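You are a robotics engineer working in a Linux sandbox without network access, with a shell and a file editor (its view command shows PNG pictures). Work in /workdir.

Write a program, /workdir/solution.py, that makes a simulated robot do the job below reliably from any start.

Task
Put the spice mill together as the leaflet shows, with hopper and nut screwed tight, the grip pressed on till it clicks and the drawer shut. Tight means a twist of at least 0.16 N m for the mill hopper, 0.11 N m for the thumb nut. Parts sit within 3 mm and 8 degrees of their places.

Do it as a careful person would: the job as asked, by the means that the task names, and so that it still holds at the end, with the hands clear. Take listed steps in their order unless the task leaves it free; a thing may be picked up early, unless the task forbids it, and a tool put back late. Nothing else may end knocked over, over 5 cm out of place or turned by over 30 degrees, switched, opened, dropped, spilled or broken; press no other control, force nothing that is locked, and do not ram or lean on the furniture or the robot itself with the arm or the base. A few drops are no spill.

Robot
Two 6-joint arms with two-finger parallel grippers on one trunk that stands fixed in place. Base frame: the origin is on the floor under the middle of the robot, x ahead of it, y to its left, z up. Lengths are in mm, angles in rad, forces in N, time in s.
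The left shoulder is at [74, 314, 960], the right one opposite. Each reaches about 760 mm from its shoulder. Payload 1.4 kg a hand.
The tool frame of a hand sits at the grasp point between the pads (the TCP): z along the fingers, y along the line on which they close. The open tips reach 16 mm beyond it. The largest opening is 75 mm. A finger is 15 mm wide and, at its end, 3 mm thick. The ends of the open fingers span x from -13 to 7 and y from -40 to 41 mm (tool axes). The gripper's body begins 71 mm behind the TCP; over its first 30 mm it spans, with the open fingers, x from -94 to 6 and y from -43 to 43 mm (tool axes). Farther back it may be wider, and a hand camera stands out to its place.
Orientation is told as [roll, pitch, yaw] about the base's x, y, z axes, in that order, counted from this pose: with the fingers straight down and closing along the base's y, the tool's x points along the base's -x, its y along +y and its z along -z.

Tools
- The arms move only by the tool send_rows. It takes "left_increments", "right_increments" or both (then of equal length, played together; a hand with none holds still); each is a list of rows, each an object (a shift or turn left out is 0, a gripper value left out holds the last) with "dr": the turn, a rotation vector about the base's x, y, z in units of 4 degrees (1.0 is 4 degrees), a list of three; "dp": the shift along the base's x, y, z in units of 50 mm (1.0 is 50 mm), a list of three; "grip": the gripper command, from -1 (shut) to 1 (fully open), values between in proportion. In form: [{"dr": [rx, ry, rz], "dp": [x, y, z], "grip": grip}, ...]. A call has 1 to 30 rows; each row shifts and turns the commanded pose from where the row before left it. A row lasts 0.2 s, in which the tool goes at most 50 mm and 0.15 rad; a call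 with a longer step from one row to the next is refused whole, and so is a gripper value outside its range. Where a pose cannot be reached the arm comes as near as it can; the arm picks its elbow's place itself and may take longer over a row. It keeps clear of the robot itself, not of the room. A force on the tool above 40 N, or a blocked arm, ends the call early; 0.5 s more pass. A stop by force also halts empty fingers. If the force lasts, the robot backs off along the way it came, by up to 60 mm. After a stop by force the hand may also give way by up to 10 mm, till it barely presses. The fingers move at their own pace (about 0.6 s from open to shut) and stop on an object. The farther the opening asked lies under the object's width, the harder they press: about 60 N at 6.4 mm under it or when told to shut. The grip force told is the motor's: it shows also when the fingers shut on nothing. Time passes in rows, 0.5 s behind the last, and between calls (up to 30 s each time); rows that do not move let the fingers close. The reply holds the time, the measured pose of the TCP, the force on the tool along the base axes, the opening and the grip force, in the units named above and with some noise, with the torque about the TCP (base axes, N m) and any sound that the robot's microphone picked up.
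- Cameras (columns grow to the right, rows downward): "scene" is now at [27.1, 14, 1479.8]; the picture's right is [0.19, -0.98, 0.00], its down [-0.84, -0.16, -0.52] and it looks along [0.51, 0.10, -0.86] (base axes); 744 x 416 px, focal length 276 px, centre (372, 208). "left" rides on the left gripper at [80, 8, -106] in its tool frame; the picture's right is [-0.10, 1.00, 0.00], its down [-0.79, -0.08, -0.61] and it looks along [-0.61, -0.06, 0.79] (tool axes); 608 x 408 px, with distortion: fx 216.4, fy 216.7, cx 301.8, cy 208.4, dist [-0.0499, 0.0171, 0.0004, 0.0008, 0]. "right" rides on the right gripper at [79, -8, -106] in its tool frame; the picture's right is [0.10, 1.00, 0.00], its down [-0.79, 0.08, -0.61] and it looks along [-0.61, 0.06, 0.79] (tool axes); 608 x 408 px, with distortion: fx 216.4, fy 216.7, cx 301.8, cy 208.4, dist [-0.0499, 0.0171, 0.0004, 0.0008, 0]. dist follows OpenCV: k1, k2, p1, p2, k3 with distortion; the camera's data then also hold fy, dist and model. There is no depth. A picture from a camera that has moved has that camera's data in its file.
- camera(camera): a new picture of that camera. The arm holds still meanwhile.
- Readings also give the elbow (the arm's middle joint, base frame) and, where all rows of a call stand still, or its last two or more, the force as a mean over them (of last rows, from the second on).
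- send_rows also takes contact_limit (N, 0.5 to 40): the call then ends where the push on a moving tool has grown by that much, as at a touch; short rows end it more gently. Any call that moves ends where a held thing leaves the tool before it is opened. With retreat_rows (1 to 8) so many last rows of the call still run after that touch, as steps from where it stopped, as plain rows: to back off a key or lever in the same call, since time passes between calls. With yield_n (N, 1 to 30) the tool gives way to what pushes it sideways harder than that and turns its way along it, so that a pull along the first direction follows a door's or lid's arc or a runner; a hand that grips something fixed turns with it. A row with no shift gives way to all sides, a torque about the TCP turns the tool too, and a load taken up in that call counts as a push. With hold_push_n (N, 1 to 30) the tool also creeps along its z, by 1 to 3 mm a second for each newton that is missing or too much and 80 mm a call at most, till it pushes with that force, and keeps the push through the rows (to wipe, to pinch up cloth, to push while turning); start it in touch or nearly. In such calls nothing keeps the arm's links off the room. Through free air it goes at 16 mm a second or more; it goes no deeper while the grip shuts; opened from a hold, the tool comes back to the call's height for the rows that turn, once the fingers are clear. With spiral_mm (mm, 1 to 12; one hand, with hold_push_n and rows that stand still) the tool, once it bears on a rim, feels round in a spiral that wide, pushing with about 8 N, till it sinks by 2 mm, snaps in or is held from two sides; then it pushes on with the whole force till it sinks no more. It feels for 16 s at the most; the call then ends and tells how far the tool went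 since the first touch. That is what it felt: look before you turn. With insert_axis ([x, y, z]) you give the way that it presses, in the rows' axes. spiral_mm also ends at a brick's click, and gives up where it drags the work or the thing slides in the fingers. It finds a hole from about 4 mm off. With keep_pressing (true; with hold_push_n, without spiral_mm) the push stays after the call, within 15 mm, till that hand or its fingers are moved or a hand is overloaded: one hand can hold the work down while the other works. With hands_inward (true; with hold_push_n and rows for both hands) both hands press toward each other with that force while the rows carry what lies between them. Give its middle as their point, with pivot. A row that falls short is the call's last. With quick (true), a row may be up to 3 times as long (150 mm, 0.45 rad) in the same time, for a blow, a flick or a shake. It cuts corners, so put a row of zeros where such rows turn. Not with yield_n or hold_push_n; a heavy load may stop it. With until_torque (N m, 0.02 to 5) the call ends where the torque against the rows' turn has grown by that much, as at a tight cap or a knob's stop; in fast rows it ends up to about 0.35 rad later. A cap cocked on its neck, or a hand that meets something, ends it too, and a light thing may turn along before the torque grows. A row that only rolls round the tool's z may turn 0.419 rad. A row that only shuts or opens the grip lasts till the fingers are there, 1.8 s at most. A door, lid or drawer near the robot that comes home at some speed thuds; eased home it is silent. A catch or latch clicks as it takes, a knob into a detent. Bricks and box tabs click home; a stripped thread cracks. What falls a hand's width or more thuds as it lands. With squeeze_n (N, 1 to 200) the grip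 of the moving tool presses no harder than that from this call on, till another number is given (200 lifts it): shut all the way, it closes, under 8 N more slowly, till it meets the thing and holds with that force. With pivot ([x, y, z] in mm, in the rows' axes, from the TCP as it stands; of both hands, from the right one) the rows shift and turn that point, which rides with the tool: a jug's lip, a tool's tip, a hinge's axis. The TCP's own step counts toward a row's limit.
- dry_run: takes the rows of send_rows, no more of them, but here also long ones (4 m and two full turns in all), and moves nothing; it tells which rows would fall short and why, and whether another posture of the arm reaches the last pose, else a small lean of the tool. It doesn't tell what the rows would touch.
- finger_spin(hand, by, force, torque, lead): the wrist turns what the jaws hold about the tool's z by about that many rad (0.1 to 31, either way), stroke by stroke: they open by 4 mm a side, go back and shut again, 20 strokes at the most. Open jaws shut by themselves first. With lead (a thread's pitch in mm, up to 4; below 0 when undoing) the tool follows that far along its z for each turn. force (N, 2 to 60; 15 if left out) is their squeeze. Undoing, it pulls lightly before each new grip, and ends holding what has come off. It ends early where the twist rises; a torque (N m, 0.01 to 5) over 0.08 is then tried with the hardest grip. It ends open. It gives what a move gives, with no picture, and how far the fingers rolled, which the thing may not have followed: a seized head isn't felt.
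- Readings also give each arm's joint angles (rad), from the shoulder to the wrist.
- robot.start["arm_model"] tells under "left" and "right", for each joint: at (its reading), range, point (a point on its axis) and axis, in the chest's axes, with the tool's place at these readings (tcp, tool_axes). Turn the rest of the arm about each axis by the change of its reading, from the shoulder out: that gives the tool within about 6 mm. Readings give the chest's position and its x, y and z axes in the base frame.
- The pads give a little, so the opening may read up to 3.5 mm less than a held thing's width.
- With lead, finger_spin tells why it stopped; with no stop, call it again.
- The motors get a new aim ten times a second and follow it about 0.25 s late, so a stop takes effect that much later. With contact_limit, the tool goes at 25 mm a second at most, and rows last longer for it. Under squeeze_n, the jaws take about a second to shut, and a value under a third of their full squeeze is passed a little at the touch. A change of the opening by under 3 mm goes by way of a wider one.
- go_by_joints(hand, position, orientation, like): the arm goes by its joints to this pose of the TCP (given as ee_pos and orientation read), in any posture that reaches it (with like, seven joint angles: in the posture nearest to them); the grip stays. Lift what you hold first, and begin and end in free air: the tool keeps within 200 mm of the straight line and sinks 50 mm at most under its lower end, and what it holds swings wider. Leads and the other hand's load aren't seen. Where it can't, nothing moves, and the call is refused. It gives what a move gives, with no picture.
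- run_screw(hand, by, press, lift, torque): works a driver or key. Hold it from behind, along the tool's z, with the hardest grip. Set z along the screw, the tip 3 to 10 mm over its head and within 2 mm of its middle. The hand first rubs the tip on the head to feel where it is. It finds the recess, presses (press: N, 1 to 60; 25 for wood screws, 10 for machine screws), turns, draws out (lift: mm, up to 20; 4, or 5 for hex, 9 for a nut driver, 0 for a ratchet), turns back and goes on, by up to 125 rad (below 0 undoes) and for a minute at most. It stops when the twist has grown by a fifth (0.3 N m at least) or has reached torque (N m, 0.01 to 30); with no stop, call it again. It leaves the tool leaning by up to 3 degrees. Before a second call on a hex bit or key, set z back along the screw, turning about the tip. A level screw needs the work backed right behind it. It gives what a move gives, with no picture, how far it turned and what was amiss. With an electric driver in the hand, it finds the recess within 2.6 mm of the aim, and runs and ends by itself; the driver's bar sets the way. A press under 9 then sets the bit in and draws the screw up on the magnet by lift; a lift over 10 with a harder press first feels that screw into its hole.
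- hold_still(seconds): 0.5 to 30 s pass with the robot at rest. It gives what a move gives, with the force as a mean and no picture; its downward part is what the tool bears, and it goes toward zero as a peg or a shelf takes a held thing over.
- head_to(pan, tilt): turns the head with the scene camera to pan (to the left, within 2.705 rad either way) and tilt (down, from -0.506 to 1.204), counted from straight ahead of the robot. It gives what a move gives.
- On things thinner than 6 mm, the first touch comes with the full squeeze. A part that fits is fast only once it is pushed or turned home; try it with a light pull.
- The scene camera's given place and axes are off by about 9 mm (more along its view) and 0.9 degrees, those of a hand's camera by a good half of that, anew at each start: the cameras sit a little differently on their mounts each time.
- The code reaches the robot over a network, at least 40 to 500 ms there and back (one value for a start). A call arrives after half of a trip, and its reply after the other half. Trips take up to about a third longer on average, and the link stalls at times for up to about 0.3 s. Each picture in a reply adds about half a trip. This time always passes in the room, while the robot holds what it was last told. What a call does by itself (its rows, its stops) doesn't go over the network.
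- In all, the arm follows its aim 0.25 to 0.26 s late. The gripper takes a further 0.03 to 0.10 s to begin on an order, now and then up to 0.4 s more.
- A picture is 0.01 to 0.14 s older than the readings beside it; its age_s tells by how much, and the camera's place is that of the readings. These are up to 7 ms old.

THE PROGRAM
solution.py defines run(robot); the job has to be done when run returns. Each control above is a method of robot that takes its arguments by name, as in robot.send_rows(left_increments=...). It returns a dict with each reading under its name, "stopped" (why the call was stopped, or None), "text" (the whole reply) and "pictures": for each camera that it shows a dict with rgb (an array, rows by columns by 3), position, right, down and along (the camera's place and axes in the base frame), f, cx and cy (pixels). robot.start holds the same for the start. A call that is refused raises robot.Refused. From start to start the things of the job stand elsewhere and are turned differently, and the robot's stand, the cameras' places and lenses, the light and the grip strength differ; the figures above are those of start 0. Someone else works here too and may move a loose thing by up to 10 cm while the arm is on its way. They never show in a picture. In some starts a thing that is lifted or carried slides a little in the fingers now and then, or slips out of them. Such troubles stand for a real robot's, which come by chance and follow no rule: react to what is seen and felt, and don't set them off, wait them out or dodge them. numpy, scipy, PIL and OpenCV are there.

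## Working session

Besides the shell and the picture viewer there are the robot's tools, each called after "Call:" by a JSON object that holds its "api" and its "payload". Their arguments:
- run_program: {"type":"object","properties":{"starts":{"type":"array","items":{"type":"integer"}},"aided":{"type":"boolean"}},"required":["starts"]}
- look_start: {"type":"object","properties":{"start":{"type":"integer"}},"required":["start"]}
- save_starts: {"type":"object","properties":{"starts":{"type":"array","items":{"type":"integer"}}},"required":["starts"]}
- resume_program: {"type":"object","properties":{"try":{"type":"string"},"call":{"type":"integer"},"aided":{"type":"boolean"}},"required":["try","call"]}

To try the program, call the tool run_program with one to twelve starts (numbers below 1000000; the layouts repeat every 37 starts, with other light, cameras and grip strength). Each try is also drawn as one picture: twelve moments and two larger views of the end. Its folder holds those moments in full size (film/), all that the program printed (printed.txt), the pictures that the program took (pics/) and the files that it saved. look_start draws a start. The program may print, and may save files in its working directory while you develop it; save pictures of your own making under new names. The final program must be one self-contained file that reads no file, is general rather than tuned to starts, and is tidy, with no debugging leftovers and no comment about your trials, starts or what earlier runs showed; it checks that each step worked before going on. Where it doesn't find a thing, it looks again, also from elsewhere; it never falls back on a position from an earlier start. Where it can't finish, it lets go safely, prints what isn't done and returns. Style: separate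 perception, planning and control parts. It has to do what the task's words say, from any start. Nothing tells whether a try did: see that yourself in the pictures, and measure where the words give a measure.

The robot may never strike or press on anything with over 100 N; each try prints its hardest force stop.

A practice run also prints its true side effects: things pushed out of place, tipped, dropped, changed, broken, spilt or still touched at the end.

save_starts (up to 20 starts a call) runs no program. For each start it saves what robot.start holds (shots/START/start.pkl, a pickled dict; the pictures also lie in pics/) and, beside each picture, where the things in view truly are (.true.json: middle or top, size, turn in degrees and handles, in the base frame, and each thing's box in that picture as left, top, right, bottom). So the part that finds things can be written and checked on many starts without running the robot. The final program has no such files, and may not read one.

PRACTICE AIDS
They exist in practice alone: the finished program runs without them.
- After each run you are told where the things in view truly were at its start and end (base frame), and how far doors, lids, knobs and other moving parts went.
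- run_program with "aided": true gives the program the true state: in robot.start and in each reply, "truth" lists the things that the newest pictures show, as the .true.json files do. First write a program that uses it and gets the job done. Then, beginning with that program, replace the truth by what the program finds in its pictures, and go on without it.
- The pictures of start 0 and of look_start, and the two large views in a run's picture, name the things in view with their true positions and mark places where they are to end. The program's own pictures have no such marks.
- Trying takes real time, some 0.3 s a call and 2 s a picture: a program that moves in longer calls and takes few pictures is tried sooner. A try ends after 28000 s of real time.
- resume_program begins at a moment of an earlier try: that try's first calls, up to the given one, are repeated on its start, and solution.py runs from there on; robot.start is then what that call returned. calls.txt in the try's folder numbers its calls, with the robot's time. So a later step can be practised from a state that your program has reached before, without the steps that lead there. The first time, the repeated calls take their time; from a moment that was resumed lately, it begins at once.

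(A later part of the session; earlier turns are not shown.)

```bash
cd /workdir && cat src/p3_perception.py
```

```text
# ======================================================================================
# Perception
# ======================================================================================

# Each material's colour relative to the board: log brightness, redness and blueness,
# then the spread of these three.
PALETTE = {
    CREAM: (-0.05, 0.00, 0.00, 0.20, 0.025, 0.030),
    SLATE: (-0.33, -0.015, 0.03, 0.20, 0.025, 0.030),
    BLACK: (-1.55, -0.01, 0.06, 0.36, 0.040, 0.055),
    REDWOOD: (-1.15, 0.50, -0.25, 0.33, 0.070, 0.075),
    BEECH: (-0.70, 0.22, -0.34, 0.33, 0.050, 0.085),
    BRASS: (-1.05, 0.26, -1.00, 0.45, 0.085, 0.300),
    RED: (-1.10, 0.95, -0.07, 0.30, 0.190, 0.060),
    IRON: (-1.00, 0.01, -0.015, 0.28, 0.028, 0.038),
    STEEL: (-0.55, 0.02, -0.01, 0.20, 0.032, 0.038),
}


def colour_features(rgb, white):
    logs = np.log(rgb / white + 0.03)
    return np.stack([logs.mean(-1), logs[..., 0] - logs[..., 1], logs[..., 2] - logs[..., 1]], -1)


def camera_frame(picture):
    axes = np.array([picture["right"], picture["down"], picture["along"]], float).T
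    return pose(picture["position"], Rotation.from_matrix(axes).as_matrix())


class View:
    """A picture, the pose it was taken from, and the parts of the robot that stand in it."""

    def __init__(self, picture):
        self.rgb = np.asarray(picture["rgb"], np.float32)
        self.given = self.frame = camera_frame(picture)
        self.focal = np.array([picture["f"], picture.get("fy", picture["f"])])
        self.centre = np.array([picture["cx"], picture["cy"]])
        self.lens = np.array(picture.get("dist", np.zeros(5)), float)
        self.own_hand, self.balls = [], np.zeros((0, 4))
        self.white = self.likeness = self.plain = None

    def seen_from(self, frame):
        other = copy.copy(self)
        other.frame = frame
        return other

    def project(self, points):
        """Pixels of points in the camera's frame."""
        x, y = np.moveaxis(points[..., :2] / np.maximum(points[..., 2:], 1e-3), -1, 0)
        k1, k2, p1, p2, _ = self.lens
        r = x * x + y * y
        gain = 1 + r * (k1 + k2 * r)
        return self.centre + self.focal * np.stack([x * gain + 2 * p1 * x * y + p2 * (r + 2 * x * x),
                                                    y * gain + 2 * p2 * x * y + p1 * (r + 2 * y * y)], -1)

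    def rays(self, pixels):
        matrix = np.array([[self.focal[0], 0, self.centre[0]], [0, self.focal[1], self.centre[1]], Z])
        flat = cv2.undistortPoints(pixels.reshape(-1, 1, 2).astype(float), matrix, self.lens)[:, 0]
        return unit(np.c_[flat, np.ones(len(flat))])

    def inside(self, pixels, border=3):
        return ((pixels > border) & (pixels < np.array(self.rgb.shape[1::-1]) - 1 - border)).all(-1)

    def cast(self, things, rays):
        back = inv(self.frame)
        return cast([(shape, back @ frame) for shape, frame in things] + self.own_hand, rays)

    def open_to(self, points, others):
        """Which points, in the camera's frame, are in the picture with nothing before them."""
        seen = self.inside(self.project(points))
        rays, ranges = unit(points[seen]), norm(points[seen], axis=-1)
        clear = self.cast(others, rays)[0] > ranges
        for *centre, radius in self.balls:
            along = rays @ centre
            clear &= (np.dot(centre, centre) - along ** 2 > radius ** 2) | (along < 0) | (along > ranges)
        seen[seen] = clear
        return seen

    def free_for(self, shape, points, others):
        """Which points are open to view and not before something of this shape's colours."""
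        flat = points.reshape(-1, 3)
        behind = np.isin(self.cast(others, unit(flat))[2], shape.materials)
        return (self.open_to(flat, others) & ~behind).reshape(points.shape[:-1])

    @staticmethod
    def sample(image, pixels, method=cv2.INTER_LINEAR):
        grid = pixels.astype(np.float32).reshape(len(pixels), -1, 2)
        values = cv2.remap(image, grid, None, method, borderMode=cv2.BORDER_REPLICATE)
        return values.reshape(pixels.shape[:-1] + image.shape[2:])

    def balance(self, board, usual=None):
        """Takes the board as white, and rates every pixel's likeness to each material."""
        grid = np.mgrid[-160:161:10, -310:311:10, 0:1].reshape(3, -1).T
        points = apply(inv(self.frame) @ board, grid)
        pixels = self.project(points[self.open_to(points, [])])
        self.white = usual
        if len(pixels) > 150 or usual is None:
            colours = self.sample(self.rgb, pixels) if len(pixels) else self.rgb.reshape(-1, 3)
            ranked = colours[np.argsort(colours.sum(1))]
            self.white = np.median(ranked[len(ranked) * 6 // 10:], axis=0)
        features = colour_features(cv2.GaussianBlur(self.rgb, (0, 0), 0.6), self.white)
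        odds = np.full((len(PALETTE) + 1,) + features.shape[:2], 0.3, np.float32)
        for material, row in PALETTE.items():
            mean, spread = np.float32(row).reshape(2, 3)
            odds[material] = (1 + (((features - mean) / spread) ** 2).sum(-1) / 5) ** -4 / spread.prod()
        self.likeness = like = odds / odds.max(0)
        like[BLACK], like[IRON] = np.maximum(like[[BLACK, IRON]], 0.45 * like[[IRON, BLACK]])
        like[BRASS] = np.maximum(like[BRASS], 0.35 * like[BEECH])
        self.plain = like[[CREAM, SLATE, STEEL]].max(0)


def spread(shift, turn, axes=np.eye(3), lever=(0, 0, 0)):
    """Covariance of a step: shifts and turns along these axes, the turns about a point that
    lies `lever` short of the thing's middle."""
    mixing = np.kron(np.eye(2), axes)
    mixing[:3, 3:] = np.cross(axes.T, lever).T
    return mixing * np.r_[shift * np.ones(3), turn * np.ones(3)] ** 2 @ mixing.T


def outline(view, shape, frame, others):
    """Visible edge points of a thing: places in the camera's frame, pixels, normals in the
    picture, and the materials on both sides."""
    relative = inv(view.frame) @ frame
    pixel = norm(apply(relative, shape.middle)) / view.focal[0]
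    spacing = max(2.5 * pixel, shape.radius / 25)
    edges = [edge for solid in shape.solids for edge in solid.edges(inv(relative)[:3, 3], spacing)]
    points = apply(relative, np.vstack([edge[0] for edge in edges]))
    tangents = np.vstack([edge[1] for edge in edges]) @ relative[:3, :3].T
    things = [(shape, frame)] + others
    seen = view.open_to(points - 0.4 * unit(points), things)
    points, pixels = points[seen], view.project(points[seen])
    if not len(points):
        return points, pixels, pixels, np.zeros((2, 0), int)
    normals = unit(view.project(points + 0.1 * tangents[seen]) - pixels)[:, ::-1] * [1, -1]
    sides = view.cast(things, view.rays(np.vstack([pixels - 0.8 * normals, pixels + 0.8 * normals])))
    depth, facing, material, owner = (side.reshape(2, len(points), -1).squeeze(-1) if side.ndim == 1
                                      else side.reshape(2, -1, 3) for side in sides)
    depth = np.minimum(depth, 1e6)
    real = ((material[0] != material[1]) | ((facing[0] * facing[1]).sum(1) < 0.8)
            | (abs(depth[0] - depth[1]) > 4 + 3 * pixel)) & (owner == 0).any(0)
    real &= ~((owner > 0) & (depth < norm(points, axis=1) + 1)).any(0)
    real &= (owner[0] == owner[1]) | (material[0] != material[1])
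    return points[real], pixels[real], normals[real], material[:, real]


def edge_peaks(view, pixels, normals, materials, reach):
    """Along each normal: where the picture has edges, and how well each suits the materials."""
    steps = np.arange(-reach - 3, reach + 3.01, 0.5)
    line = pixels[:, None] + steps[:, None] * normals[:, None]
    aside = normals[:, None, ::-1] * [1, -1]
    profile = sum(view.sample(view.rgb, line + k * aside, cv2.INTER_CUBIC) for k in (-1, 0, 1)) / 3
    profile = ndimage.gaussian_filter1d(profile, 1.0, axis=1)
    slope = norm(profile[:, 2:] - profile[:, :-2], axis=2) / np.sqrt(3)
    before, here, after = slope[:, 3:-5], slope[:, 4:-4], slope[:, 5:-3]
    strength = (here / (0.04 * profile[:, 5:-5].mean(2) + 2.5)) ** 2
    weight = np.where((here > before) & (here >= after), strength / (1 + strength), 0)
    weight *= np.minimum(1, 2 * here / (here.max(1, keepdims=True) + 1e-6))
    width, height = np.array(view.rgb.shape[1::-1]) - 1
    columns, rows = np.moveaxis(np.clip(line.round().astype(int), 0, [width, height]), -1, 0)
    for material, part in zip(materials, (np.s_[:, 1:-9], np.s_[:, 9:-1])):
        like = view.likeness[material[:, None], rows, columns][part]
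        weight *= np.where(material[:, None] == UNKNOWN, 1, 0.3 + 0.7 * like)
    finer = 0.25 * (before - after) / np.minimum(before - 2 * here + after, -1e-6)
    return steps[5:-5] + np.clip(finer, -0.5, 0.5), weight


@dataclass
class Fit:
    """A thing's pose; `support` is the share of its edges that the pictures bear out."""
    frame: np.ndarray
    support: float = 0.0
    information: np.ndarray = None
    score: float = 0.0
    floor: float = None
    play: float = 0.0
    odds: float = 1.0


def refine(sights, frame, covariance, widths=(3, 2, 1.3, 0.9, 0.8), floor=None):
    """Draws a pose onto the edges in the pictures.  `sights` are (view, shape, other things);
    the pose keeps to its prior covariance and, if given, stays standing on the floor height."""
    start, prior, body = frame, np.linalg.inv(covariance + 1e-9 * np.eye(6)), sights[0][1]
    support, information = 0.0, np.zeros((6, 6))
    for width in widths:
        middle, found = apply(frame, body.middle), []
        for view, shape, others in sights:
            points, pixels, normals, materials = outline(view, shape, frame, others)
            if len(points):
                slope = np.stack([((view.project(points + 0.01 * axis) - pixels) * normals).sum(1)
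                                  for axis in view.frame[:3, :3]], 1) / 0.01
                found.append((np.c_[slope, np.cross(apply(view.frame, points) - middle, slope)],
                              *edge_peaks(view, pixels, normals, materials, int(2.5 * width + 1.5))))
        if sum(len(rows) for rows, _, _ in found) < 8:
            return Fit(frame, 0.0, np.zeros((6, 6)))
        rows, offsets, weights = (np.vstack(column) for column in zip(*found))
        held, pull = prior.copy(), -prior @ step_between(start, frame, apply(start, body.middle))
        if floor is not None:
            held[2, 2] += 0.5
            pull[2] += 0.5 * (floor - apply(frame, body.corners)[:, 2].min())
        step = np.zeros(6)
        for _ in range(6):
            near = weights * np.exp(-0.5 * ((offsets - (rows @ step)[:, None]) / width) ** 2)
            total = near.sum(1) + 1e-9
            trust = total / (total + 0.12)
            weighted = rows.T * trust / (3 * width ** 2)
            information = weighted @ rows
            step = np.linalg.solve(information + held, weighted @ ((near * offsets).sum(1) / total) + pull)
        frame, support = stepped(frame, step, middle), trust.mean()
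    return Fit(frame, support, information)


class Window:
    """A small upright picture cut out around a point, to be matched with drawings of a thing."""
    HALF, SLIDE = 20, 13

    def __init__(self, view, shape, point, others, slide=SLIDE):
        self.view, self.shape, self.slide = view, shape, slide
        self.point = apply(inv(view.frame), point)
        self.cell = shape.radius / (self.HALF - 3)
        axes = rot(swing(Z, unit(self.point)))
        down, right = np.mgrid[-self.HALF - slide:self.HALF + slide + 1,
                               -self.HALF - slide:self.HALF + slide + 1] * self.cell
        self.grid = self.point + right[..., None] * axes[:, 0] + down[..., None] * axes[:, 1]
        pixels = view.project(self.grid)
        self.like = {m: view.sample(view.likeness[m], pixels) for m in shape.materials}
        self.clear = view.free_for(shape, self.grid, others).astype(np.float32)
        foreign = 1 - view.sample(view.plain, pixels)
        self.any = np.max([*self.like.values(), 0.5 * foreign], axis=0) * self.clear

    def match(self, frame):
        """Overlap of the thing's drawing with its colours, and the pose slid to the best one."""
        size, inner = 2 * self.HALF + 1, slice(self.slide, self.slide + 2 * self.HALF + 1)
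        drawn = cast([(self.shape, inv(self.view.frame) @ frame)],
                     unit(self.grid[inner, inner].reshape(-1, 3)))[2].reshape(size, size)
        body = (drawn > 0).astype(np.float32)
        band = cv2.dilate(body, np.ones((7, 7), np.uint8)) - body

        def summed(image, mask):
            return cv2.matchTemplate(image, mask.astype(np.float32), cv2.TM_CCORR)

        inside = sum(summed(like * self.clear, drawn == m) for m, like in self.like.items())
        area = 0.8 * summed(self.clear, body) + 0.2 * body.sum()
        shares = inside / (area + summed(self.any, band) + 1)
        row, column = np.unravel_index(shares.argmax(), shares.shape)
        ray = unit(self.view.frame[:3, :3] @ self.grid[row + self.HALF, column + self.HALF])
        return shares[row, column], ray


def overlap(view, shape, frame, others, slide=1):
    """How well the picture's colours bear out a thing at this pose."""
    return max(Window(view, shape, apply(frame, shape.middle), others, slide).match(frame)[0], 0)


def rated(fit, view, shape, others):
    """The fit with its score, in which edges and colours count alike."""
    fit.score = fit.odds * np.sqrt(fit.support * overlap(view, shape, fit.frame, others))
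    return fit


def standing(shape, rotation, eye, ray, floor):
    """The pose with this rotation that stands on the floor and has its middle on the ray."""
    height = floor + ((shape.middle - shape.corners) @ rotation[2]).max()
    return pose(eye + ray * (height - eye[2]) / min(ray[2], -0.05) - rotation @ shape.middle, rotation)


def board_edge(board, point):
    """How far a point lies outside the board's nearest edge, and that edge's outward direction."""
    local = apply(inv(board), point)[:2]
    beyond = abs(local) - BOARD.high[:2]
    axis = beyond.argmax()
    return beyond[axis], board[:3, axis] * np.sign(local[axis])


def ways_to_lie(part, board, point):
    """Rotations in which a part may lie here: with the floor, the play in its tilt, and odds."""
    beyond, outward = board_edge(board, point)
    yaws = np.arange(24) * np.pi / 12
    upright = [np.eye(3)] if part.is_round else list(about(2, yaws))
    floor = BOARD_TOP if beyond < 0 else TABLE_TOP
    ways = [(rotation, floor, 0.004, 1.0) for rotation in upright]
    for roll in part.rolls:
        headings = yaws[:1] if part.is_round and roll == HEAD else yaws[::2]
        ways += [(about(2, yaw) @ about(0, roll), floor, 0.04, 0.9) for yaw in headings]
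    if -8 < beyond < part.shape.radius:
        tilts = (0.2, 0.45, 0.75) + part.rolls[:part.is_round] if part is not drawer else (0.18,)
        ways += [(rot(tilt * np.cross(Z, outward)) @ rotation, TABLE_TOP, 0.12, 0.96)
                 for tilt in tilts for rotation in upright]
        ways += [(rotation, TABLE_TOP + BOARD_TOP - floor, 0.004, 0.98) for rotation in upright]
    return ways


def blobs(view, shape, region, others, count):
    """Places in a region (frame, lowest and highest x and y) where the thing's main colour
    gathers in about the thing's size."""
    frame, low, high = region
    cell, height = max(3.0, shape.radius / 8), shape.middle[2] - 3
    grid = np.mgrid[low[0]:high[0]:cell, low[1]:high[1]:cell, height:height + 1][..., 0]
    grid = apply(frame, np.moveaxis(grid, 0, -1))
    points = apply(inv(view.frame), grid)
    clear, pixels = view.free_for(shape, points, others), view.project(points)
    like = view.sample(view.likeness[shape.colour], pixels) * clear
    size = 0.4 * np.prod(shape.high - shape.low) ** (1 / 3) / cell
    gathered = ndimage.gaussian_filter(like, size) - ndimage.gaussian_filter(like, 2.5 * size)
    peaks = (gathered == ndimage.maximum_filter(gathered, int(2 * size) + 1)) & clear
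    peaks &= gathered > max(0.03, 0.2 * gathered.max())
    return grid[peaks][np.argsort(-gathered[peaks])[:count]]


def rest_on_floor(view, shape, guess, others):
    """Draws a guess at how a thing lies onto the picture, and scores it."""
    fit = refine([(view, shape, others)], guess.frame, spread(6, (guess.play, guess.play, 0.2)),
                 floor=guess.floor)
    fit.floor, fit.play, fit.odds = guess.floor, guess.play, guess.odds
    return rated(fit, view, shape, others)


def detect(view, shape, ways, region, others, count):
    """Searches a region for a thing; `ways(point)` says how it may lie there."""
    eye, guesses = view.frame[:3, 3], []
    for point in blobs(view, shape, region, others, count):
        window, ray, here = Window(view, shape, point, others), unit(point - eye), []
        for rotation, floor, play, odds in ways(point):
            value, slid = window.match(standing(shape, rotation, eye, ray, floor))
            here.append(Fit(standing(shape, rotation, eye, slid, floor), score=value * odds,
                            floor=floor, play=play, odds=odds))
        here.sort(key=lambda guess: -guess.score)
        guesses += here[:5] + [guess for guess in here[5:] if guess.odds == 1][:1]
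    least = 0.72 * max((guess.score for guess in guesses), default=0)
    return [rest_on_floor(view, shape, guess, others) for guess in guesses if guess.score > least]


def visibility(view, shape, frame, others):
    """The share of a thing that is open to view."""
    return view.open_to(apply(inv(view.frame) @ frame, shape.skin(shape.radius / 2)), others).mean()


def locate(views, shape, ways, region, others, count=4):
    """The pose of a thing that all these views bear out best."""
    found = [fit for view in views for fit in detect(view, shape, ways, region, others, count)]
    distinct = []
    for fit in sorted(found, key=lambda fit: -fit.score):
        if len(distinct) < 7 and not any(alike(shape, fit.frame, other.frame) for other in distinct):
            distinct.append(fit)
    return max((confirmed(views, shape, fit, others) for fit in distinct),
               key=lambda fit: fit.score, default=Fit(None))


def alike(shape, a, b):
    middles = apply(np.array([a, b]), shape.middle[None])[:, 0]
    spin = 0 if len(shape.solids) == 1 else angle_between(a[:3, 0], b[:3, 0])
    return norm(middles[0] - middles[1]) < 6 and max(angle_between(a[:3, 2], b[:3, 2]), spin) < 0.15


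def confirmed(views, shape, guess, others):
    """The guess as the best-placed view has it, with the mean score of all that can see it."""
    middle = apply(guess.frame, shape.middle)
    weights = np.array([visibility(view, shape, guess.frame, others) ** 2 * view.focal[0]
                        / norm(middle - view.frame[:3, 3]) for view in views])
    order = [index for index in np.argsort(-weights)[:3] if weights[index] > 0.1]
    if not order:
        return Fit(None)
    best = rest_on_floor(views[order[0]], shape, guess, others)
    scores = [best.score]
    for view in (views[index] for index in order[1:]):
        fit = refine([(view, shape, others)], best.frame, spread(2, 0.02), (2, 1.3, 0.9))
        scores.append(best.odds * rated(fit, view, shape, others).score)
    best.score = np.average(scores, weights=weights[order])
    return best


def track(view, shape, frame, covariance, others, slide=Window.SLIDE):
    """Finds a thing whose pose is known to within a wide covariance."""
    middle, eye = apply(frame, shape.middle), view.frame[:3, 3]
    window = Window(view, shape, middle, others, slide)
    turns = np.linalg.cholesky(covariance[3:, 3:] + 1e-12 * np.eye(3)).T
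    ray = unit(middle - eye)
    steps = [np.r_[ray * np.sqrt(ray @ covariance[:3, :3] @ ray), 0, 0, 0]]
    steps += [np.r_[0, 0, 0, turn] for turn in turns if norm(turn) > 0.03]
    guesses = []
    for step in [np.zeros(6)] + [size * step for step in steps for size in (-1.3, 1.3)]:
        guess = stepped(frame, step, middle)
        value, slid = window.match(guess)
        guesses.append((value, shifted(guess, (slid - ray) * norm(middle + step[:3] - eye))))
    guesses.sort(key=lambda guess: -guess[0])
    fits = [refine([(view, shape, others)], guess, covariance, (4, 3, 3, 2, 1.3, 0.9, 0.8))
            for _, guess in guesses[:3]]
    return max((rated(fit, view, shape, others) for fit in fits), key=lambda fit: fit.score)


def find_fingers(views, gaps, mount):
    """The pose of the fingers in the camera's frame, from pictures with several openings."""
    cuff = [(Shape(box((-110, 20), (-80, 80), (-90, -41), BLACK)), np.eye(4))]
    sights = [(view.seen_from(mount), fingers(gap), cuff) for view, gap in zip(views, gaps)]
    for view, _, _ in sights:
        view.own_hand = []
    fit = refine(sights, np.eye(4), spread((4, 5, 6), 0.004), (7, 6, 5, 4, 3, 2, 1.5, 1, 0.8))
    return Sighting(sights[0][0], sights[0][1], fit)


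class Sighting:
    """A fit as the camera has it, with the weight that it deserves in the calibration."""

    def __init__(self, view, shape, fit, wobble=(0.7, 0.002)):
        self.given, self.middle, self.support = view.given, shape.middle, fit.support
        self.seen = inv(view.frame) @ fit.frame
        axes = np.kron(np.eye(2), view.frame[:3, :3])
        sharp = axes.T @ fit.information @ axes
        blur = spread(*wobble, lever=apply(self.seen, shape.middle))
        values, vectors = np.linalg.eigh(sharp @ np.linalg.inv(np.eye(6) + blur @ sharp))
        self.root = np.sqrt(np.maximum(values, 0))[:, None] * vectors.T

    def misfit(self, expected):
        return self.root @ step_between(expected, self.seen, apply(self.seen, self.middle))


class Calibration:
    """Finds joint errors, camera mounts and the places of case and board that best explain
    all sightings of them."""
    MOUNT, NECK, PLACE = [4, 5, 6] + [0.005] * 3, [7] * 3 + [0.012] * 3, [30, 30, 0.05]

    def __init__(self, arms, case, board):
        self.arms, self.first = arms, {"case": case, "board": board}
        self.places, self.head = dict(self.first), np.eye(4)
        self.sightings = []
        self.scale = np.concatenate([Kinematics.SPREAD, self.MOUNT] * 2 + [self.NECK] + [self.PLACE] * 2)
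        self.values = np.zeros(len(self.scale))

    def add(self, camera, thing, sighting):
        self.sightings.append((camera, thing, sighting))

    def adopt(self, values):
        blocks = iter(np.split(values * self.scale, np.cumsum([10, 6, 10, 6, 6, 3])))
        for arm in self.arms.values():
            arm.errors, step = next(blocks), next(blocks)
            arm.mount = stepped(arm.given_mount, step, arm.given_mount[:3, 3])
        self.head = stepped(np.eye(4), next(blocks), np.zeros(3))
        for (thing, frame), (x, y, yaw) in zip(self.first.items(), blocks):
            self.places[thing] = shifted(frame, [x, y, 0]) @ spun(yaw)

    def camera(self, name, given):
        """Where a camera truly is."""
        if name not in self.arms:
            return given @ self.head
        arm = self.arms[name]
        return arm.true_pose(given @ inv(arm.given_mount)) @ arm.mount

    def misfits(self, values):
        self.adopt(values)
        return np.concatenate([values] + [
            sighting.misfit(inv(self.arms[camera].mount) if thing == "fingers"
                            else inv(self.camera(camera, sighting.given)) @ self.places[thing])
            for camera, thing, sighting in self.sightings])

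    def solve(self, rounds=3):
        """Gauss-Newton steps in which sightings that disagree with the rest count for less."""
        count = len(self.values)
        for index in range(rounds):
            misfits = self.misfits(self.values)
            slopes = np.array([self.misfits(self.values + 1e-4 * nudge) - misfits
                               for nudge in np.eye(count)]).T / 1e-4
            step, weights = np.zeros(count), np.ones(len(misfits))
            for _ in range(6):
                step = np.linalg.lstsq(slopes * weights[:, None], -misfits * weights, rcond=None)[0]
                left = ((misfits + slopes @ step)[count:].reshape(-1, 6) ** 2).sum(1)
                weights[count:] = np.repeat((1 + left / 15) ** -0.5, 6)
            self.values = self.values + step
        return norm(self.misfits(self.values)[count:].reshape(-1, 6), axis=1)


def find_board(view):
    """The board is the bright rectangle of known size on the table."""
    cell = 4.0
    grid = np.moveaxis(np.mgrid[40:900:cell, -750:850:cell, BOARD_TOP:BOARD_TOP + 1][..., 0], 0, -1)
    bright = np.log(view.sample(view.rgb.mean(2), view.project(apply(inv(view.frame), grid))) + 10)
    slopes = np.array(np.gradient(ndimage.gaussian_filter(bright, 1.5)))
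    slopes /= norm(slopes, axis=0) + 0.01
    offsets = np.moveaxis(np.mgrid[-100:101, -100:101, 0:1][..., 0], 0, -1) * cell
    best = (-np.inf, None)
    for yaw in np.radians(np.arange(-30, 31, 1.5)):
        inside = (abs(offsets @ about(2, yaw))[..., :2] < BOARD.high[:2]).all(-1).astype(float)
        votes = sum(cv2.filter2D(slope, -1, kernel, borderType=cv2.BORDER_CONSTANT)
                    for slope, kernel in zip(slopes, np.gradient(inside)))
        if votes.max() > best[0]:
            best = (votes.max(), pose(grid.reshape(-1, 3)[votes.argmax()], about(2, yaw)))
    view.balance(best[1])
    return refine([(view, BOARD, [])], best[1], spread(10, 0.015), (4, 3, 2, 1.3, 0.9))


def find_table(view, board):
    """The lowest and highest x and y of the table top around the board, in the board's frame."""
    reach = np.arange(0, 260, 4.0)
    limits = np.zeros((2, 2))
    for axis, (end, sign) in itertools.product((0, 1), enumerate((-1, 1))):
        along, across = np.eye(3)[axis] * sign, np.eye(3)[1 - axis] * BOARD.high[1 - axis]
        strips = ((BOARD.high[axis] + reach)[:, None, None] * along
                  + np.linspace(-1, 1, 40)[:, None] * across + (TABLE_TOP - BOARD_TOP) * Z)
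        pixels = view.project(apply(inv(view.frame) @ board, strips))
        grey = view.sample(np.maximum(view.plain, view.likeness[IRON]), pixels).mean(1)
        limits[end, axis] = sign * (BOARD.high[axis] - 24 + reach[np.argmin(np.r_[grey[:-1] > 0.35, 0])])
    return limits[0], np.minimum(limits[1], [LEAFLET.low[0] + 40, np.inf])


def levelled(frame, height=BOARD_TOP):
    return pose([*frame[:2, 3], height], about(2, heading(frame[:3, 0])))
```

```bash
cd /workdir && cat src/p4_planning.py
```

```text
# ======================================================================================
# Planning
# ======================================================================================

HOVER = 45.0
TURN_STEP = np.pi / 12
TURNS = np.arange(-12, 12) * TURN_STEP
EASY_PITCH = 0.55
REGRASP_COST = 3.0
NO_LOAD = np.zeros((0, 3))
# The robot's own stand: its plate, its mast, and the feet of the two arms.
STAND = Shape(box((-300, 173), (-480, 480), (0, 843), UNKNOWN),
              box((-300, 50), (-60, 60), (843, 1600), UNKNOWN),
              *(box((-20, 130), (y - 65, y + 65), (843, 1010), UNKNOWN) for y in (-300, 300)))
DRAWER_LANE = Shape(box((-60, 60), (-200, -52), (-20, 80), UNKNOWN))
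# The drawer goes in with one corner first.  The middle of its rear end against the opening:
# how far in, how far aside and how far up it is, and the drawer's turn.
DRAWER_WAY = np.array([(-14, 4, -1, 0.17), (-1, 4, -1, 0.17), (1, -6, -1, 0.17), (4, -5, -1, 0.08),
                       (6, -4, -1, 0), (12, -2, -1, 0), (24, 0, 0, 0), (36, 0, 0, 0), (50, 0, 0, 0)])


class World:
    """Where the things are: loose parts as fits, mounted ones as poses in the case's frame.
    `screwed` holds the angle by which each threaded part has been turned on."""

    def __init__(self):
        self.board = self.table = self.case = None
        self.loose, self.mounted, self.screwed = {}, {}, {}
        self.crank_turn = 0.0

    def things(self, *without, case=None):
        """Shapes and poses of all things but these; `case` moves the mill elsewhere."""
        case = self.case if case is None else case
        fixed = [] if self.board is None else [(LEAFLET, self.board),
                                               (BLOCK, self.board @ BLOCK_ON_BOARD)]
        fixed += [] if case is None or CASE in without else [(CASE, case)]
        placed = {part: fit.frame for part, fit in self.loose.items()}
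        placed.update({part: case @ seat for part, seat in self.mounted.items()})
        return fixed + [(part.shape, frame) for part, frame in placed.items() if part not in without]

    def mill(self):
        """The case with the parts that are fast in it as one shape, and what it is made of."""
        parts = [part for part in (drawer, ring, hopper, cover, collar)
                 if part in self.mounted and norm(self.mounted[part][:3, 3] - part.seat[:3, 3]) < 1]
        return Shape(*CASE.solids, *(solid.placed(self.mounted[part]) for part in parts
                                     for solid in part.shape.solids)), [CASE] + parts

    def seat(self, part):
        return spun(self.crank_turn) @ part.seat if part in (crank, grip) else part.seat

    def in_lane(self, shape, frames):
        points = apply(inv(self.case) @ frames, shape.skin(15))
        return (DRAWER_LANE.distance(points.reshape(-1, 3), 1) < 0).reshape(points.shape[:-1]).any(-1)


class Space:
    """The room that an arm has among the things and the balls that cover the other arm."""
    MARGIN = 22.0

    def __init__(self, kin, board, things, other_arm):
        self.kin, self.board, self.things, self.other_arm = kin, board, things, other_arm

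    def clearances(self, q, gap, load=NO_LOAD):
        """For a stack of postures: how far arm and load are from the table, and from all else.
        Balls far from the fingertips count as larger, as their place is less sure."""
        centres, radii = self.kin.balls(q, gap)
        tips = self.kin.forward(q)
        radii = radii + 0.035 * np.clip(norm(centres[0] - tips[0, :3, 3], axis=1) - 40, 0, 200)
        centres = np.concatenate([apply(tips, load), centres], 1)
        radii = np.r_[np.zeros(len(load)), radii]
        points, sizes = centres.reshape(-1, 3), np.tile(radii, len(q))

        def from_thing(shape, frame):
            gaps = shape.distance(apply(inv(frame), points), sizes + self.MARGIN) - sizes
            return gaps.reshape(len(q), -1)

        free = from_thing(STAND, np.eye(4))[:, :-5].min(1)
        for thing in self.things:
            free = np.minimum(free, from_thing(*thing).min(1))
        others, other_radii = self.other_arm
        near = norm(tips[:, None, :3, 3] - others, axis=2).min(1) < 380
        if near.any():
            gaps = cdist(centres[near].reshape(-1, 3), others) - other_radii - 8
            free[near] = np.minimum(free[near], (gaps.min(1).reshape(-1, len(radii)) - radii).min(1))
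        floor = np.full(len(q), np.inf) if self.board is None else from_thing(FURNITURE, self.board).min(1)
        return floor, np.minimum(free, self.MARGIN)

    def costs(self, frames, gap):
        """How awkward each tool pose is; infinite where it can't be taken."""
        q = self.kin.inverse(frames.reshape(-1, 4, 4))
        slack, costs = self.kin.slack(q), np.full(len(q), np.inf)
        reached = np.flatnonzero(slack > 0.04)
        for batch in np.array_split(reached, len(reached) // 400 + 1) if len(reached) else ():
            floor, free = self.clearances(q[batch], gap)
            awkward = 3 * np.exp(-abs(free) / 3) + 2 * np.exp(-slack[batch] / 0.1) + 0.1 * q[batch, 5] ** 2
            costs[batch] = np.where((floor > -0.5) & (free > 1), awkward, np.inf)
        return costs.reshape(frames.shape[:-2])

    def route(self, start, goal, gap, load=NO_LOAD):
        """Postures that lead to the goal by straight moves of the joints, or None."""
        ends = np.array([start, goal])
        at_ends = np.minimum(*self.clearances(ends, gap, load)) - 1.5
        shares = np.linspace(0, 1, 31)[1:, None]

        def legs(a, b):
            """Length of each leg and how much too close it comes to anything."""
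            q = (a[:, None] + shares * (b - a)[:, None]).reshape(-1, 6)
            free, away = np.minimum(*self.clearances(q, gap, load)), norm(q[:, None] - ends, axis=2)
            wanted, least = (np.minimum((at_ends + growth * away).min(1), most)
                             for growth, most in ((40, self.MARGIN - 1), (5, 9)))
            lack = np.where(free < least, np.inf, np.maximum(wanted - free, 0))
            return norm((a - b) * JOINT_LEVERS, axis=-1) + 50 * lack.reshape(-1, len(shares)).max(1)

        direct = norm((start - goal) * JOINT_LEVERS)
        routes = [(legs(ends[:1], ends[1:])[0], [goal])]
        if routes[0][0] > direct + 50:
            stops = self.stops_between(ends, gap, load)
            there, onward = legs(ends[:1], stops), legs(stops, ends[1:])
            routes.append(((there + onward).min() + 50, [stops[(there + onward).argmin()], goal]))
            if min(cost for cost, _ in routes) > direct + 300:
                firsts, lasts = (np.argsort(costs + 2 * (1050 - self.kin.forward(stops)[:, 2, 3]).clip(0))[:12]
                                 for costs in (there, onward))
                a, b = np.array(list(itertools.product(firsts, lasts))).T
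                costs = there[a] + legs(stops[a], stops[b]) + onward[b] + 100
                routes.append((costs.min(), [stops[a[costs.argmin()]], stops[b[costs.argmin()]], goal]))
        cost, postures = min(routes, key=lambda route: route[0])
        return postures if np.isfinite(cost) else None

    def stops_between(self, ends, gap, load):
        """Postures in free air to go by: above both ends, and strewn along the way."""
        above = shifted(self.kin.forward(ends), np.array([25, 50, 80, 120, 170])[:, None, None] * Z)
        chance = np.random.default_rng(0)
        strewn = ends[0] + chance.uniform(-0.2, 1.2, (600, 1)).clip(0, 1) * (ends[1] - ends[0])
        strewn += chance.random((600, 1)) * chance.normal((0, -0.4, 0, 0, 0, 0), (0.2, 0.4, 0.4, 0.4, 0.3, 0.3),
                                                          (600, 6))
        above, strewn = (q[self.kin.slack(q) > 0.04] for q in (self.kin.inverse(above).reshape(-1, 6), strewn))
        return np.vstack([above, strewn[np.minimum(*self.clearances(strewn, gap, load)) > 15][:90]])

    def free_turn(self, frame, centre, gap):
        """The lowest and highest angle by which the tool can revolve about an upright line."""
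        angles = np.radians(np.arange(4, 200, 4))
        return [sign * np.r_[0, angles][np.argmin(np.r_[np.isfinite(
            self.costs(revolved(frame, sign * angles, centre), gap)), False])] for sign in (-1, 1)]


def viewpoints(space, point, ranges):
    """Tool poses from which the hand's camera sees a point, with range, bearing and elevation."""
    options = np.array(list(itertools.product(ranges, np.arange(-1.2, 1.3, 0.3), (0.6, 0.85, 1.1),
                                              (-0.3, 0, 0.3), (-0.2, 0, 0.2))))
    reach, bearing, elevation, aside, roll = options.T
    yaw = bearing + heading(point - space.kin.base)
    eyes = point + reach[:, None] * np.c_[-np.cos(yaw) * np.cos(elevation),
                                          -np.sin(yaw) * np.cos(elevation), np.sin(elevation)]
    frames = tool(eyes, yaw + aside, np.pi / 2 - elevation - 0.25, roll) @ pose(-space.kin.mount[:3, 3])
    easy = space.costs(frames, 75) < 0.9
    return frames[easy], options[easy]


def lookout(space, point, reach, bearing):
    """The viewpoint nearest to this range and bearing, and how far off that it is."""
    frames, options = viewpoints(space, point, (reach, reach + 50, reach + 100))
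    offness = norm((options - [reach, bearing, 1.0, 0, 0]) / [150, 1, 0.5, 0.6, 0.4], axis=1)
    for index in np.argsort(offness):
        eye = apply(frames[index], space.kin.mount[:3, 3])
        line = eye + np.linspace(0, 0.75, 30)[:, None] * (point - eye)
        if all(shape.distance(apply(inv(frame), line), 20).min() > 15
               for shape, frame in space.things if shape in (CASE, LEAFLET)):
            return offness[index], frames[index]
    return np.inf, None


def calibration_views(space, point, count):
    """Viewpoints that together tell most about the errors of the arm's joints."""
    frames, options = viewpoints(space, point, (230, 290, 350))
    q, slopes = space.kin.inverse(frames), []
    for nudge in np.diag(Kinematics.SPREAD[:7]):
        offsets = nudge[:6] + nudge[6] * np.sin(q[:, 1:2]) * np.eye(6)[1]
        motion = space.kin.forward(q + offsets) @ np.linalg.inv(frames)
        slopes.append(np.c_[apply(motion, point[None])[:, 0] - point,
                            Rotation.from_matrix(motion[:, :3, :3]).as_rotvec() / 0.005])
    slopes += [np.tile(row, (len(q), 1)) for row in np.diag([10, 10, 0, 0, 0, 4])[[0, 1, 5]]]
    slopes = np.stack(slopes, -1)
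    gains = slopes.swapaxes(1, 2) @ slopes
    chosen = [norm((options - [290, 0, 0.85, 0, 0]) / [200, 1, 1, 1, 1], axis=1).argmin()]
    while len(chosen) < count:
        chosen.append(np.linalg.slogdet(np.eye(10) + gains[chosen].sum(0) + gains)[1].argmax())
    return frames[chosen[:1] + sorted(chosen[1:], key=lambda index: q[index, 5])]


@dataclass(eq=False)
class Grasp:
    """The tool's pose in a part's frame, and how far the fingers open for it."""
    hold: Hold
    pitch: float
    gap: float
    frame: np.ndarray


@dataclass
class Move:
    """One arm takes a part from one pose to another; `mounts` if that is its way into the mill."""
    part: Part
    arm: str
    grasp: Grasp
    start: np.ndarray
    end: np.ndarray
    mounts: bool
    cost: float


def grasps_of(part, spare, holds=None):
    found = []
    for hold in holds or part.holds:
        gap = min(75.0, hold.width + 2 * spare)
        balls = hand_balls(gap)
        for spin, pitch in itertools.product(hold.spins, TURNS):
            frame = tool(hold.point, spin, pitch) @ pose(-hold.depth * Z)
            if (part.shape.distance(apply(frame, balls[:, :3]), 60) > balls[:, 3]).all():
                found.append(Grasp(hold, pitch, gap, frame))
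    return found


def variants(part, frames):
    """All poses that are the same for this part, along a new last axis of the stack."""
    return frames[..., None, :, :] @ spun(TURNS if part.is_round else np.zeros(1))


def pick_costs(space, grasps, frames, lifts, slant):
    """For each grasp and each pose of a lying part: how awkward it is to take or leave it so."""
    costs = np.full((len(grasps),) + frames.shape[:-2], np.inf)
    for row, grasp in zip(costs, grasps):
        tools = frames @ grasp.frame
        pitch = np.arctan2(-tools[..., 2, 0], -tools[..., 2, 2])
        usable = (pitch > -0.75) & (pitch < 1.1) & (abs(tools[..., 2, 1]) < slant)
        for lift in lifts:
            cost = space.costs(shifted(tools[usable], lift * Z), grasp.gap)
            row[usable] = cost if lift == lifts[0] else np.maximum(row[usable], cost)
            usable &= np.isfinite(row)
        row += 0.7 * abs(pitch - EASY_PITCH) + 1.5 * abs(tools[..., 2, 1]) + grasp.hold.cost
    return costs


def run_lengths(free):
    """For each entry on a circle of turns: how many free ones lie in a row with it."""
    rolled = [[np.roll(free, way * k, -1) for k in range(free.shape[-1])] for way in (-1, 1)]
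    return np.maximum(np.cumprod(rolled, 1).sum((0, 1)) - 1, 0)


def drawer_way(case, side):
    depth, aside, up, turn = DRAWER_WAY.T
    rear = pose(np.c_[-side * aside, depth - 52, drawer.seat[2, 3] + up], about(2, side * turn))
    return case @ rear @ pose(-DRAWER.high[1] * Y)


def drawer_side(case, kin):
    """The drawer is first turned toward the line from the shoulder."""
    return np.sign(wrap(heading(case[:3, 3] - kin.base) - heading(case[:3, 1]), np.pi) + 1e-6)


def mount_costs(space, world, part, grasps):
    """For each grasp: how awkward it is to mount the part with it, and the part's pose for that."""
    if part is drawer:
        way = drawer_way(world.case, drawer_side(world.case, space.kin))
        ends, ways = way[:1], np.array([[shifted(way[0], HOVER * Z), way[0], way[4], way[6]]])
    else:
        seat = world.case @ world.seat(part)
        ends = seat @ spun(TURNS)
        ways = shifted(ends[:, None], np.array([0, part.entry / 2, part.entry + 30])[:, None] * Z)
    costs = np.array([space.costs(ways @ grasp.frame, grasp.gap).max(1) if abs(grasp.pitch) < 1.4
                      else np.full(len(ways), np.inf) for grasp in grasps])
    if part.thread or part is crank:
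        room = run_lengths(np.isfinite(costs))
        costs += np.where(room > 3, 16 / np.maximum(room, 1), np.inf)
    if part is crank:
        costs[:, TURNS != 0] = np.inf
    if part is drawer:
        costs += [[0.8 * np.isinf(space.costs(way[7:] @ grasp.frame, grasp.gap)).sum()] for grasp in grasps]
    costs += np.array([[1.2 * abs(grasp.pitch - EASY_PITCH) + grasp.hold.cost * (1 + grasp.hold.cost)]
                       for grasp in grasps])
    return costs.min(1), ends[costs.argmin(1)]


def rest_poses(world, part, rolls, avoid=()):
    """Poses on free spots of the board in which a part can be put down."""
    spots = apply(world.board, np.mgrid[-135:140:45, -280:290:40, 0:1].reshape(3, -1).T)
    rotations = np.concatenate([about(2, np.zeros(1) if part.is_round and roll == 0 else TURNS)
                                @ about(0, roll) for roll in rolls])
    shape = part.shape
    offsets = -(rotations @ shape.middle) * [1, 1, 0]
    offsets[:, 2] = -(rotations[:, 2] @ shape.corners.T).min(1)
    frames = pose(spots[:, None] + offsets, rotations).reshape(-1, 4, 4)
    points = apply(frames, shape.skin(15))
    free = (abs(apply(inv(world.board), points)[..., :2]) < BOARD.high[:2] - 12).all((1, 2))
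    for other, frame in world.things(part) + list(avoid):
        gaps = other.distance(apply(inv(frame), points[free].reshape(-1, 3)), 30)
        free[free] = gaps.reshape(-1, points.shape[1]).min(1) > 24
    if part is not drawer and drawer not in world.mounted:
        free &= ~world.in_lane(shape, frames)
    frames = frames[free]
    return frames[np.random.default_rng(0).permutation(len(frames))[:500]]


def canonical(part, frame):
    """A round part's pose, spun so that its x is level."""
    return frame @ spun(np.arctan2(-frame[2, 0], frame[2, 1])) if part.is_round else frame


def plan_move(spaces, world, part, lift, mount_spaces=None, avoid=(), spare=9.0):
    """The first move on the easiest way to mount a part, putting it down in between if need be.
    Without `mount_spaces` the part is only to be set aside, clear of `avoid`."""
    grasps = grasps_of(part, spare)
    starts = variants(part, canonical(part, world.loose[part].frame))
    picks = {arm: pick_costs(space, grasps, starts, (0, 15, lift), 0.75) for arm, space in spaces.items()}
    goals = {arm: mount_costs(space, world, part, grasps) for arm, space in (mount_spaces or {}).items()}

    def best(onward, mounts):
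        moves = []
        for arm, (costs, ends) in onward.items():
            totals = picks[arm].min(1) + costs
            index = totals.argmin()
            moves.append(Move(part, arm, grasps[index], starts[picks[arm][index].argmin()],
                              ends[index], mounts, totals[index]))
        return moves

    moves = best(goals, True)
    if min((move.cost for move in moves), default=np.inf) > REGRASP_COST + 2.5:
        rolls = [] if part is spindle else [0]
        tilt = angle_between(starts[0, :3, 2], Z)
        rolls += [part.rolls[0]] * int(tilt > 1) + [SIDE + 0.2] * int(tilt > 2.2)
        rests = variants(part, rest_poses(world, part, rolls, avoid)) if rolls else []
        if len(rests):
            moves += best(via_rests(spaces, grasps, rests, goals, starts[0]), False)
    move = min(moves, key=lambda move: move.cost, default=None)
    return move if move and np.isfinite(move.cost) else None


def via_rests(spaces, grasps, rests, goals, start):
    """For each arm and grasp: the cost of going on by way of a rest, and the part's pose there."""
    tables = {arm: pick_costs(space, grasps, rests, (0, HOVER), 0.1) for arm, space in spaces.items()}
    least = {arm: table.min(2) for arm, table in tables.items()}
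    toll = REGRASP_COST + norm(rests[:, 0, :3, 3] - start[:3, 3], axis=1) / 600
    to_go = {arm: goals[arm][0] if arm in goals else np.full(len(grasps), np.inf) for arm in spaces}
    onward = toll if goals else toll + np.abs(rests[:, 0, 2, 2] - 1)
    for _ in range(3 if goals else 0):
        onward = toll + np.min([(least[arm] + to_go[arm][:, None]).min(0) for arm in spaces], axis=0)
        to_go = {arm: np.minimum(to_go[arm], (least[arm] + onward).min(1)) for arm in spaces}
    found = {}
    for arm, table in tables.items():
        totals = (table + onward[:, None]).reshape(len(grasps), -1)
        found[arm] = totals.min(1), rests.reshape(-1, 4, 4)[totals.argmin(1)]
    return found


def knob_pushes():
    """Ways to set the shut fingers against the end of the drawer's knob."""
    hold, balls = Hold((0, -29, 22.6), 0, 6, cost=2.5), hand_balls(0)
    for spin, pitch in itertools.product(TURNS[::2], TURNS[12:17]):
        for frame in shifted(tool(hold.point, spin, pitch) @ pose(-hold.depth * Z), -np.arange(12)[:, None] * Y):
            if (DRAWER.distance(apply(frame, balls[:, :3]), 60) > balls[:, 3]).all():
                yield Grasp(hold, pitch, 0, frame)
                break


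def plan_shutting(spaces, case, out):
    """The arm and the grasp that best push the drawer in from this far out, and how far out that
    leaves it.  While it would droop, it has to be held."""
    outs = np.linspace(out, 0, 9)
    frames = case @ shifted(drawer.seat, -outs[:, None] * Y)
    frames = np.concatenate([shifted(frames[:1], HOVER * Z), frames])
    grasps = grasps_of(drawer, 8, KNOB + drawer.holds[:1]) + list(knob_pushes() if out < 55 else ())
    best = (np.inf, None, None, None)
    for (arm, space), grasp in itertools.product(spaces.items(), grasps):
        costs = np.maximum.accumulate(space.costs(frames @ grasp.frame, grasp.gap))[3:]
        costs += 0.7 * abs(grasp.pitch - EASY_PITCH) + grasp.hold.cost + 4 * (outs[2:] > 0) + outs[2:] / 10
        best = min(best, (costs.min(), arm, grasp, outs[2:][costs.argmin()]), key=lambda option: option[0])
    return best[1:]


def plan_steadying(spaces, crank_frame, turner=None):
    """Which arm turns the nut, and the tool pose with which the other one straddles the end of
    the crank meanwhile.  Also gives the number of turn steps that this leaves to the first."""
    best = (0, None, None, None)
    seat = crank_frame @ inv(crank.seat) @ nut.seat @ spun(TURNS)
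    turning = np.array([seat @ grasp.frame for grasp in grasps_of(nut, 6) if 0.5 < grasp.pitch < 1.1])
    for (name, space), (helper, helper_space) in itertools.permutations(spaces.items()):
        for turn, pitch in itertools.product(TURNS[9:16], (0.6, 0.9, 1.2)) if helper != turner else ():
            frame = crank_frame @ tool([CRANK_REACH, 0, 5], np.pi + turn, pitch) @ pose(-6 * Z)
            cost = helper_space.costs(np.array([frame, frame @ pose(-HOVER * Z)]), 36).max()
            if np.isfinite(cost):
                balls = helper_space.kin.balls(helper_space.kin.inverse(frame), 24)
                beside = Space(space.kin, space.board, space.things, balls)
                room = run_lengths(np.isfinite(beside.costs(turning, 36))).max()
                best = max(best, (room - cost - abs(turn), name, frame, beside), key=lambda option: option[0])
    return best


def plan_crank_turn(spaces, world):
    """The crank's direction: as on the leaflet, or the nearest in which the arms can work."""
    ratings = {}
    for turn in sorted(TURNS[::2], key=abs):
        trial = copy.copy(world)
        trial.crank_turn = turn
        frame = world.case @ trial.seat(crank)
        mount = min(mount_costs(space, trial, crank, grasps_of(crank, 9))[0].min() for space in spaces.values())
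        beside = {arm: Space(space.kin, space.board, space.things + [(CRANK, frame)], space.other_arm)
                  for arm, space in spaces.items()}
        ratings[turn] = min(plan_steadying(beside, frame)[0] - 7, 4 - mount) if mount < np.inf else -np.inf
        if ratings[turn] > 0:
            break
    return max(ratings, key=ratings.get)
```

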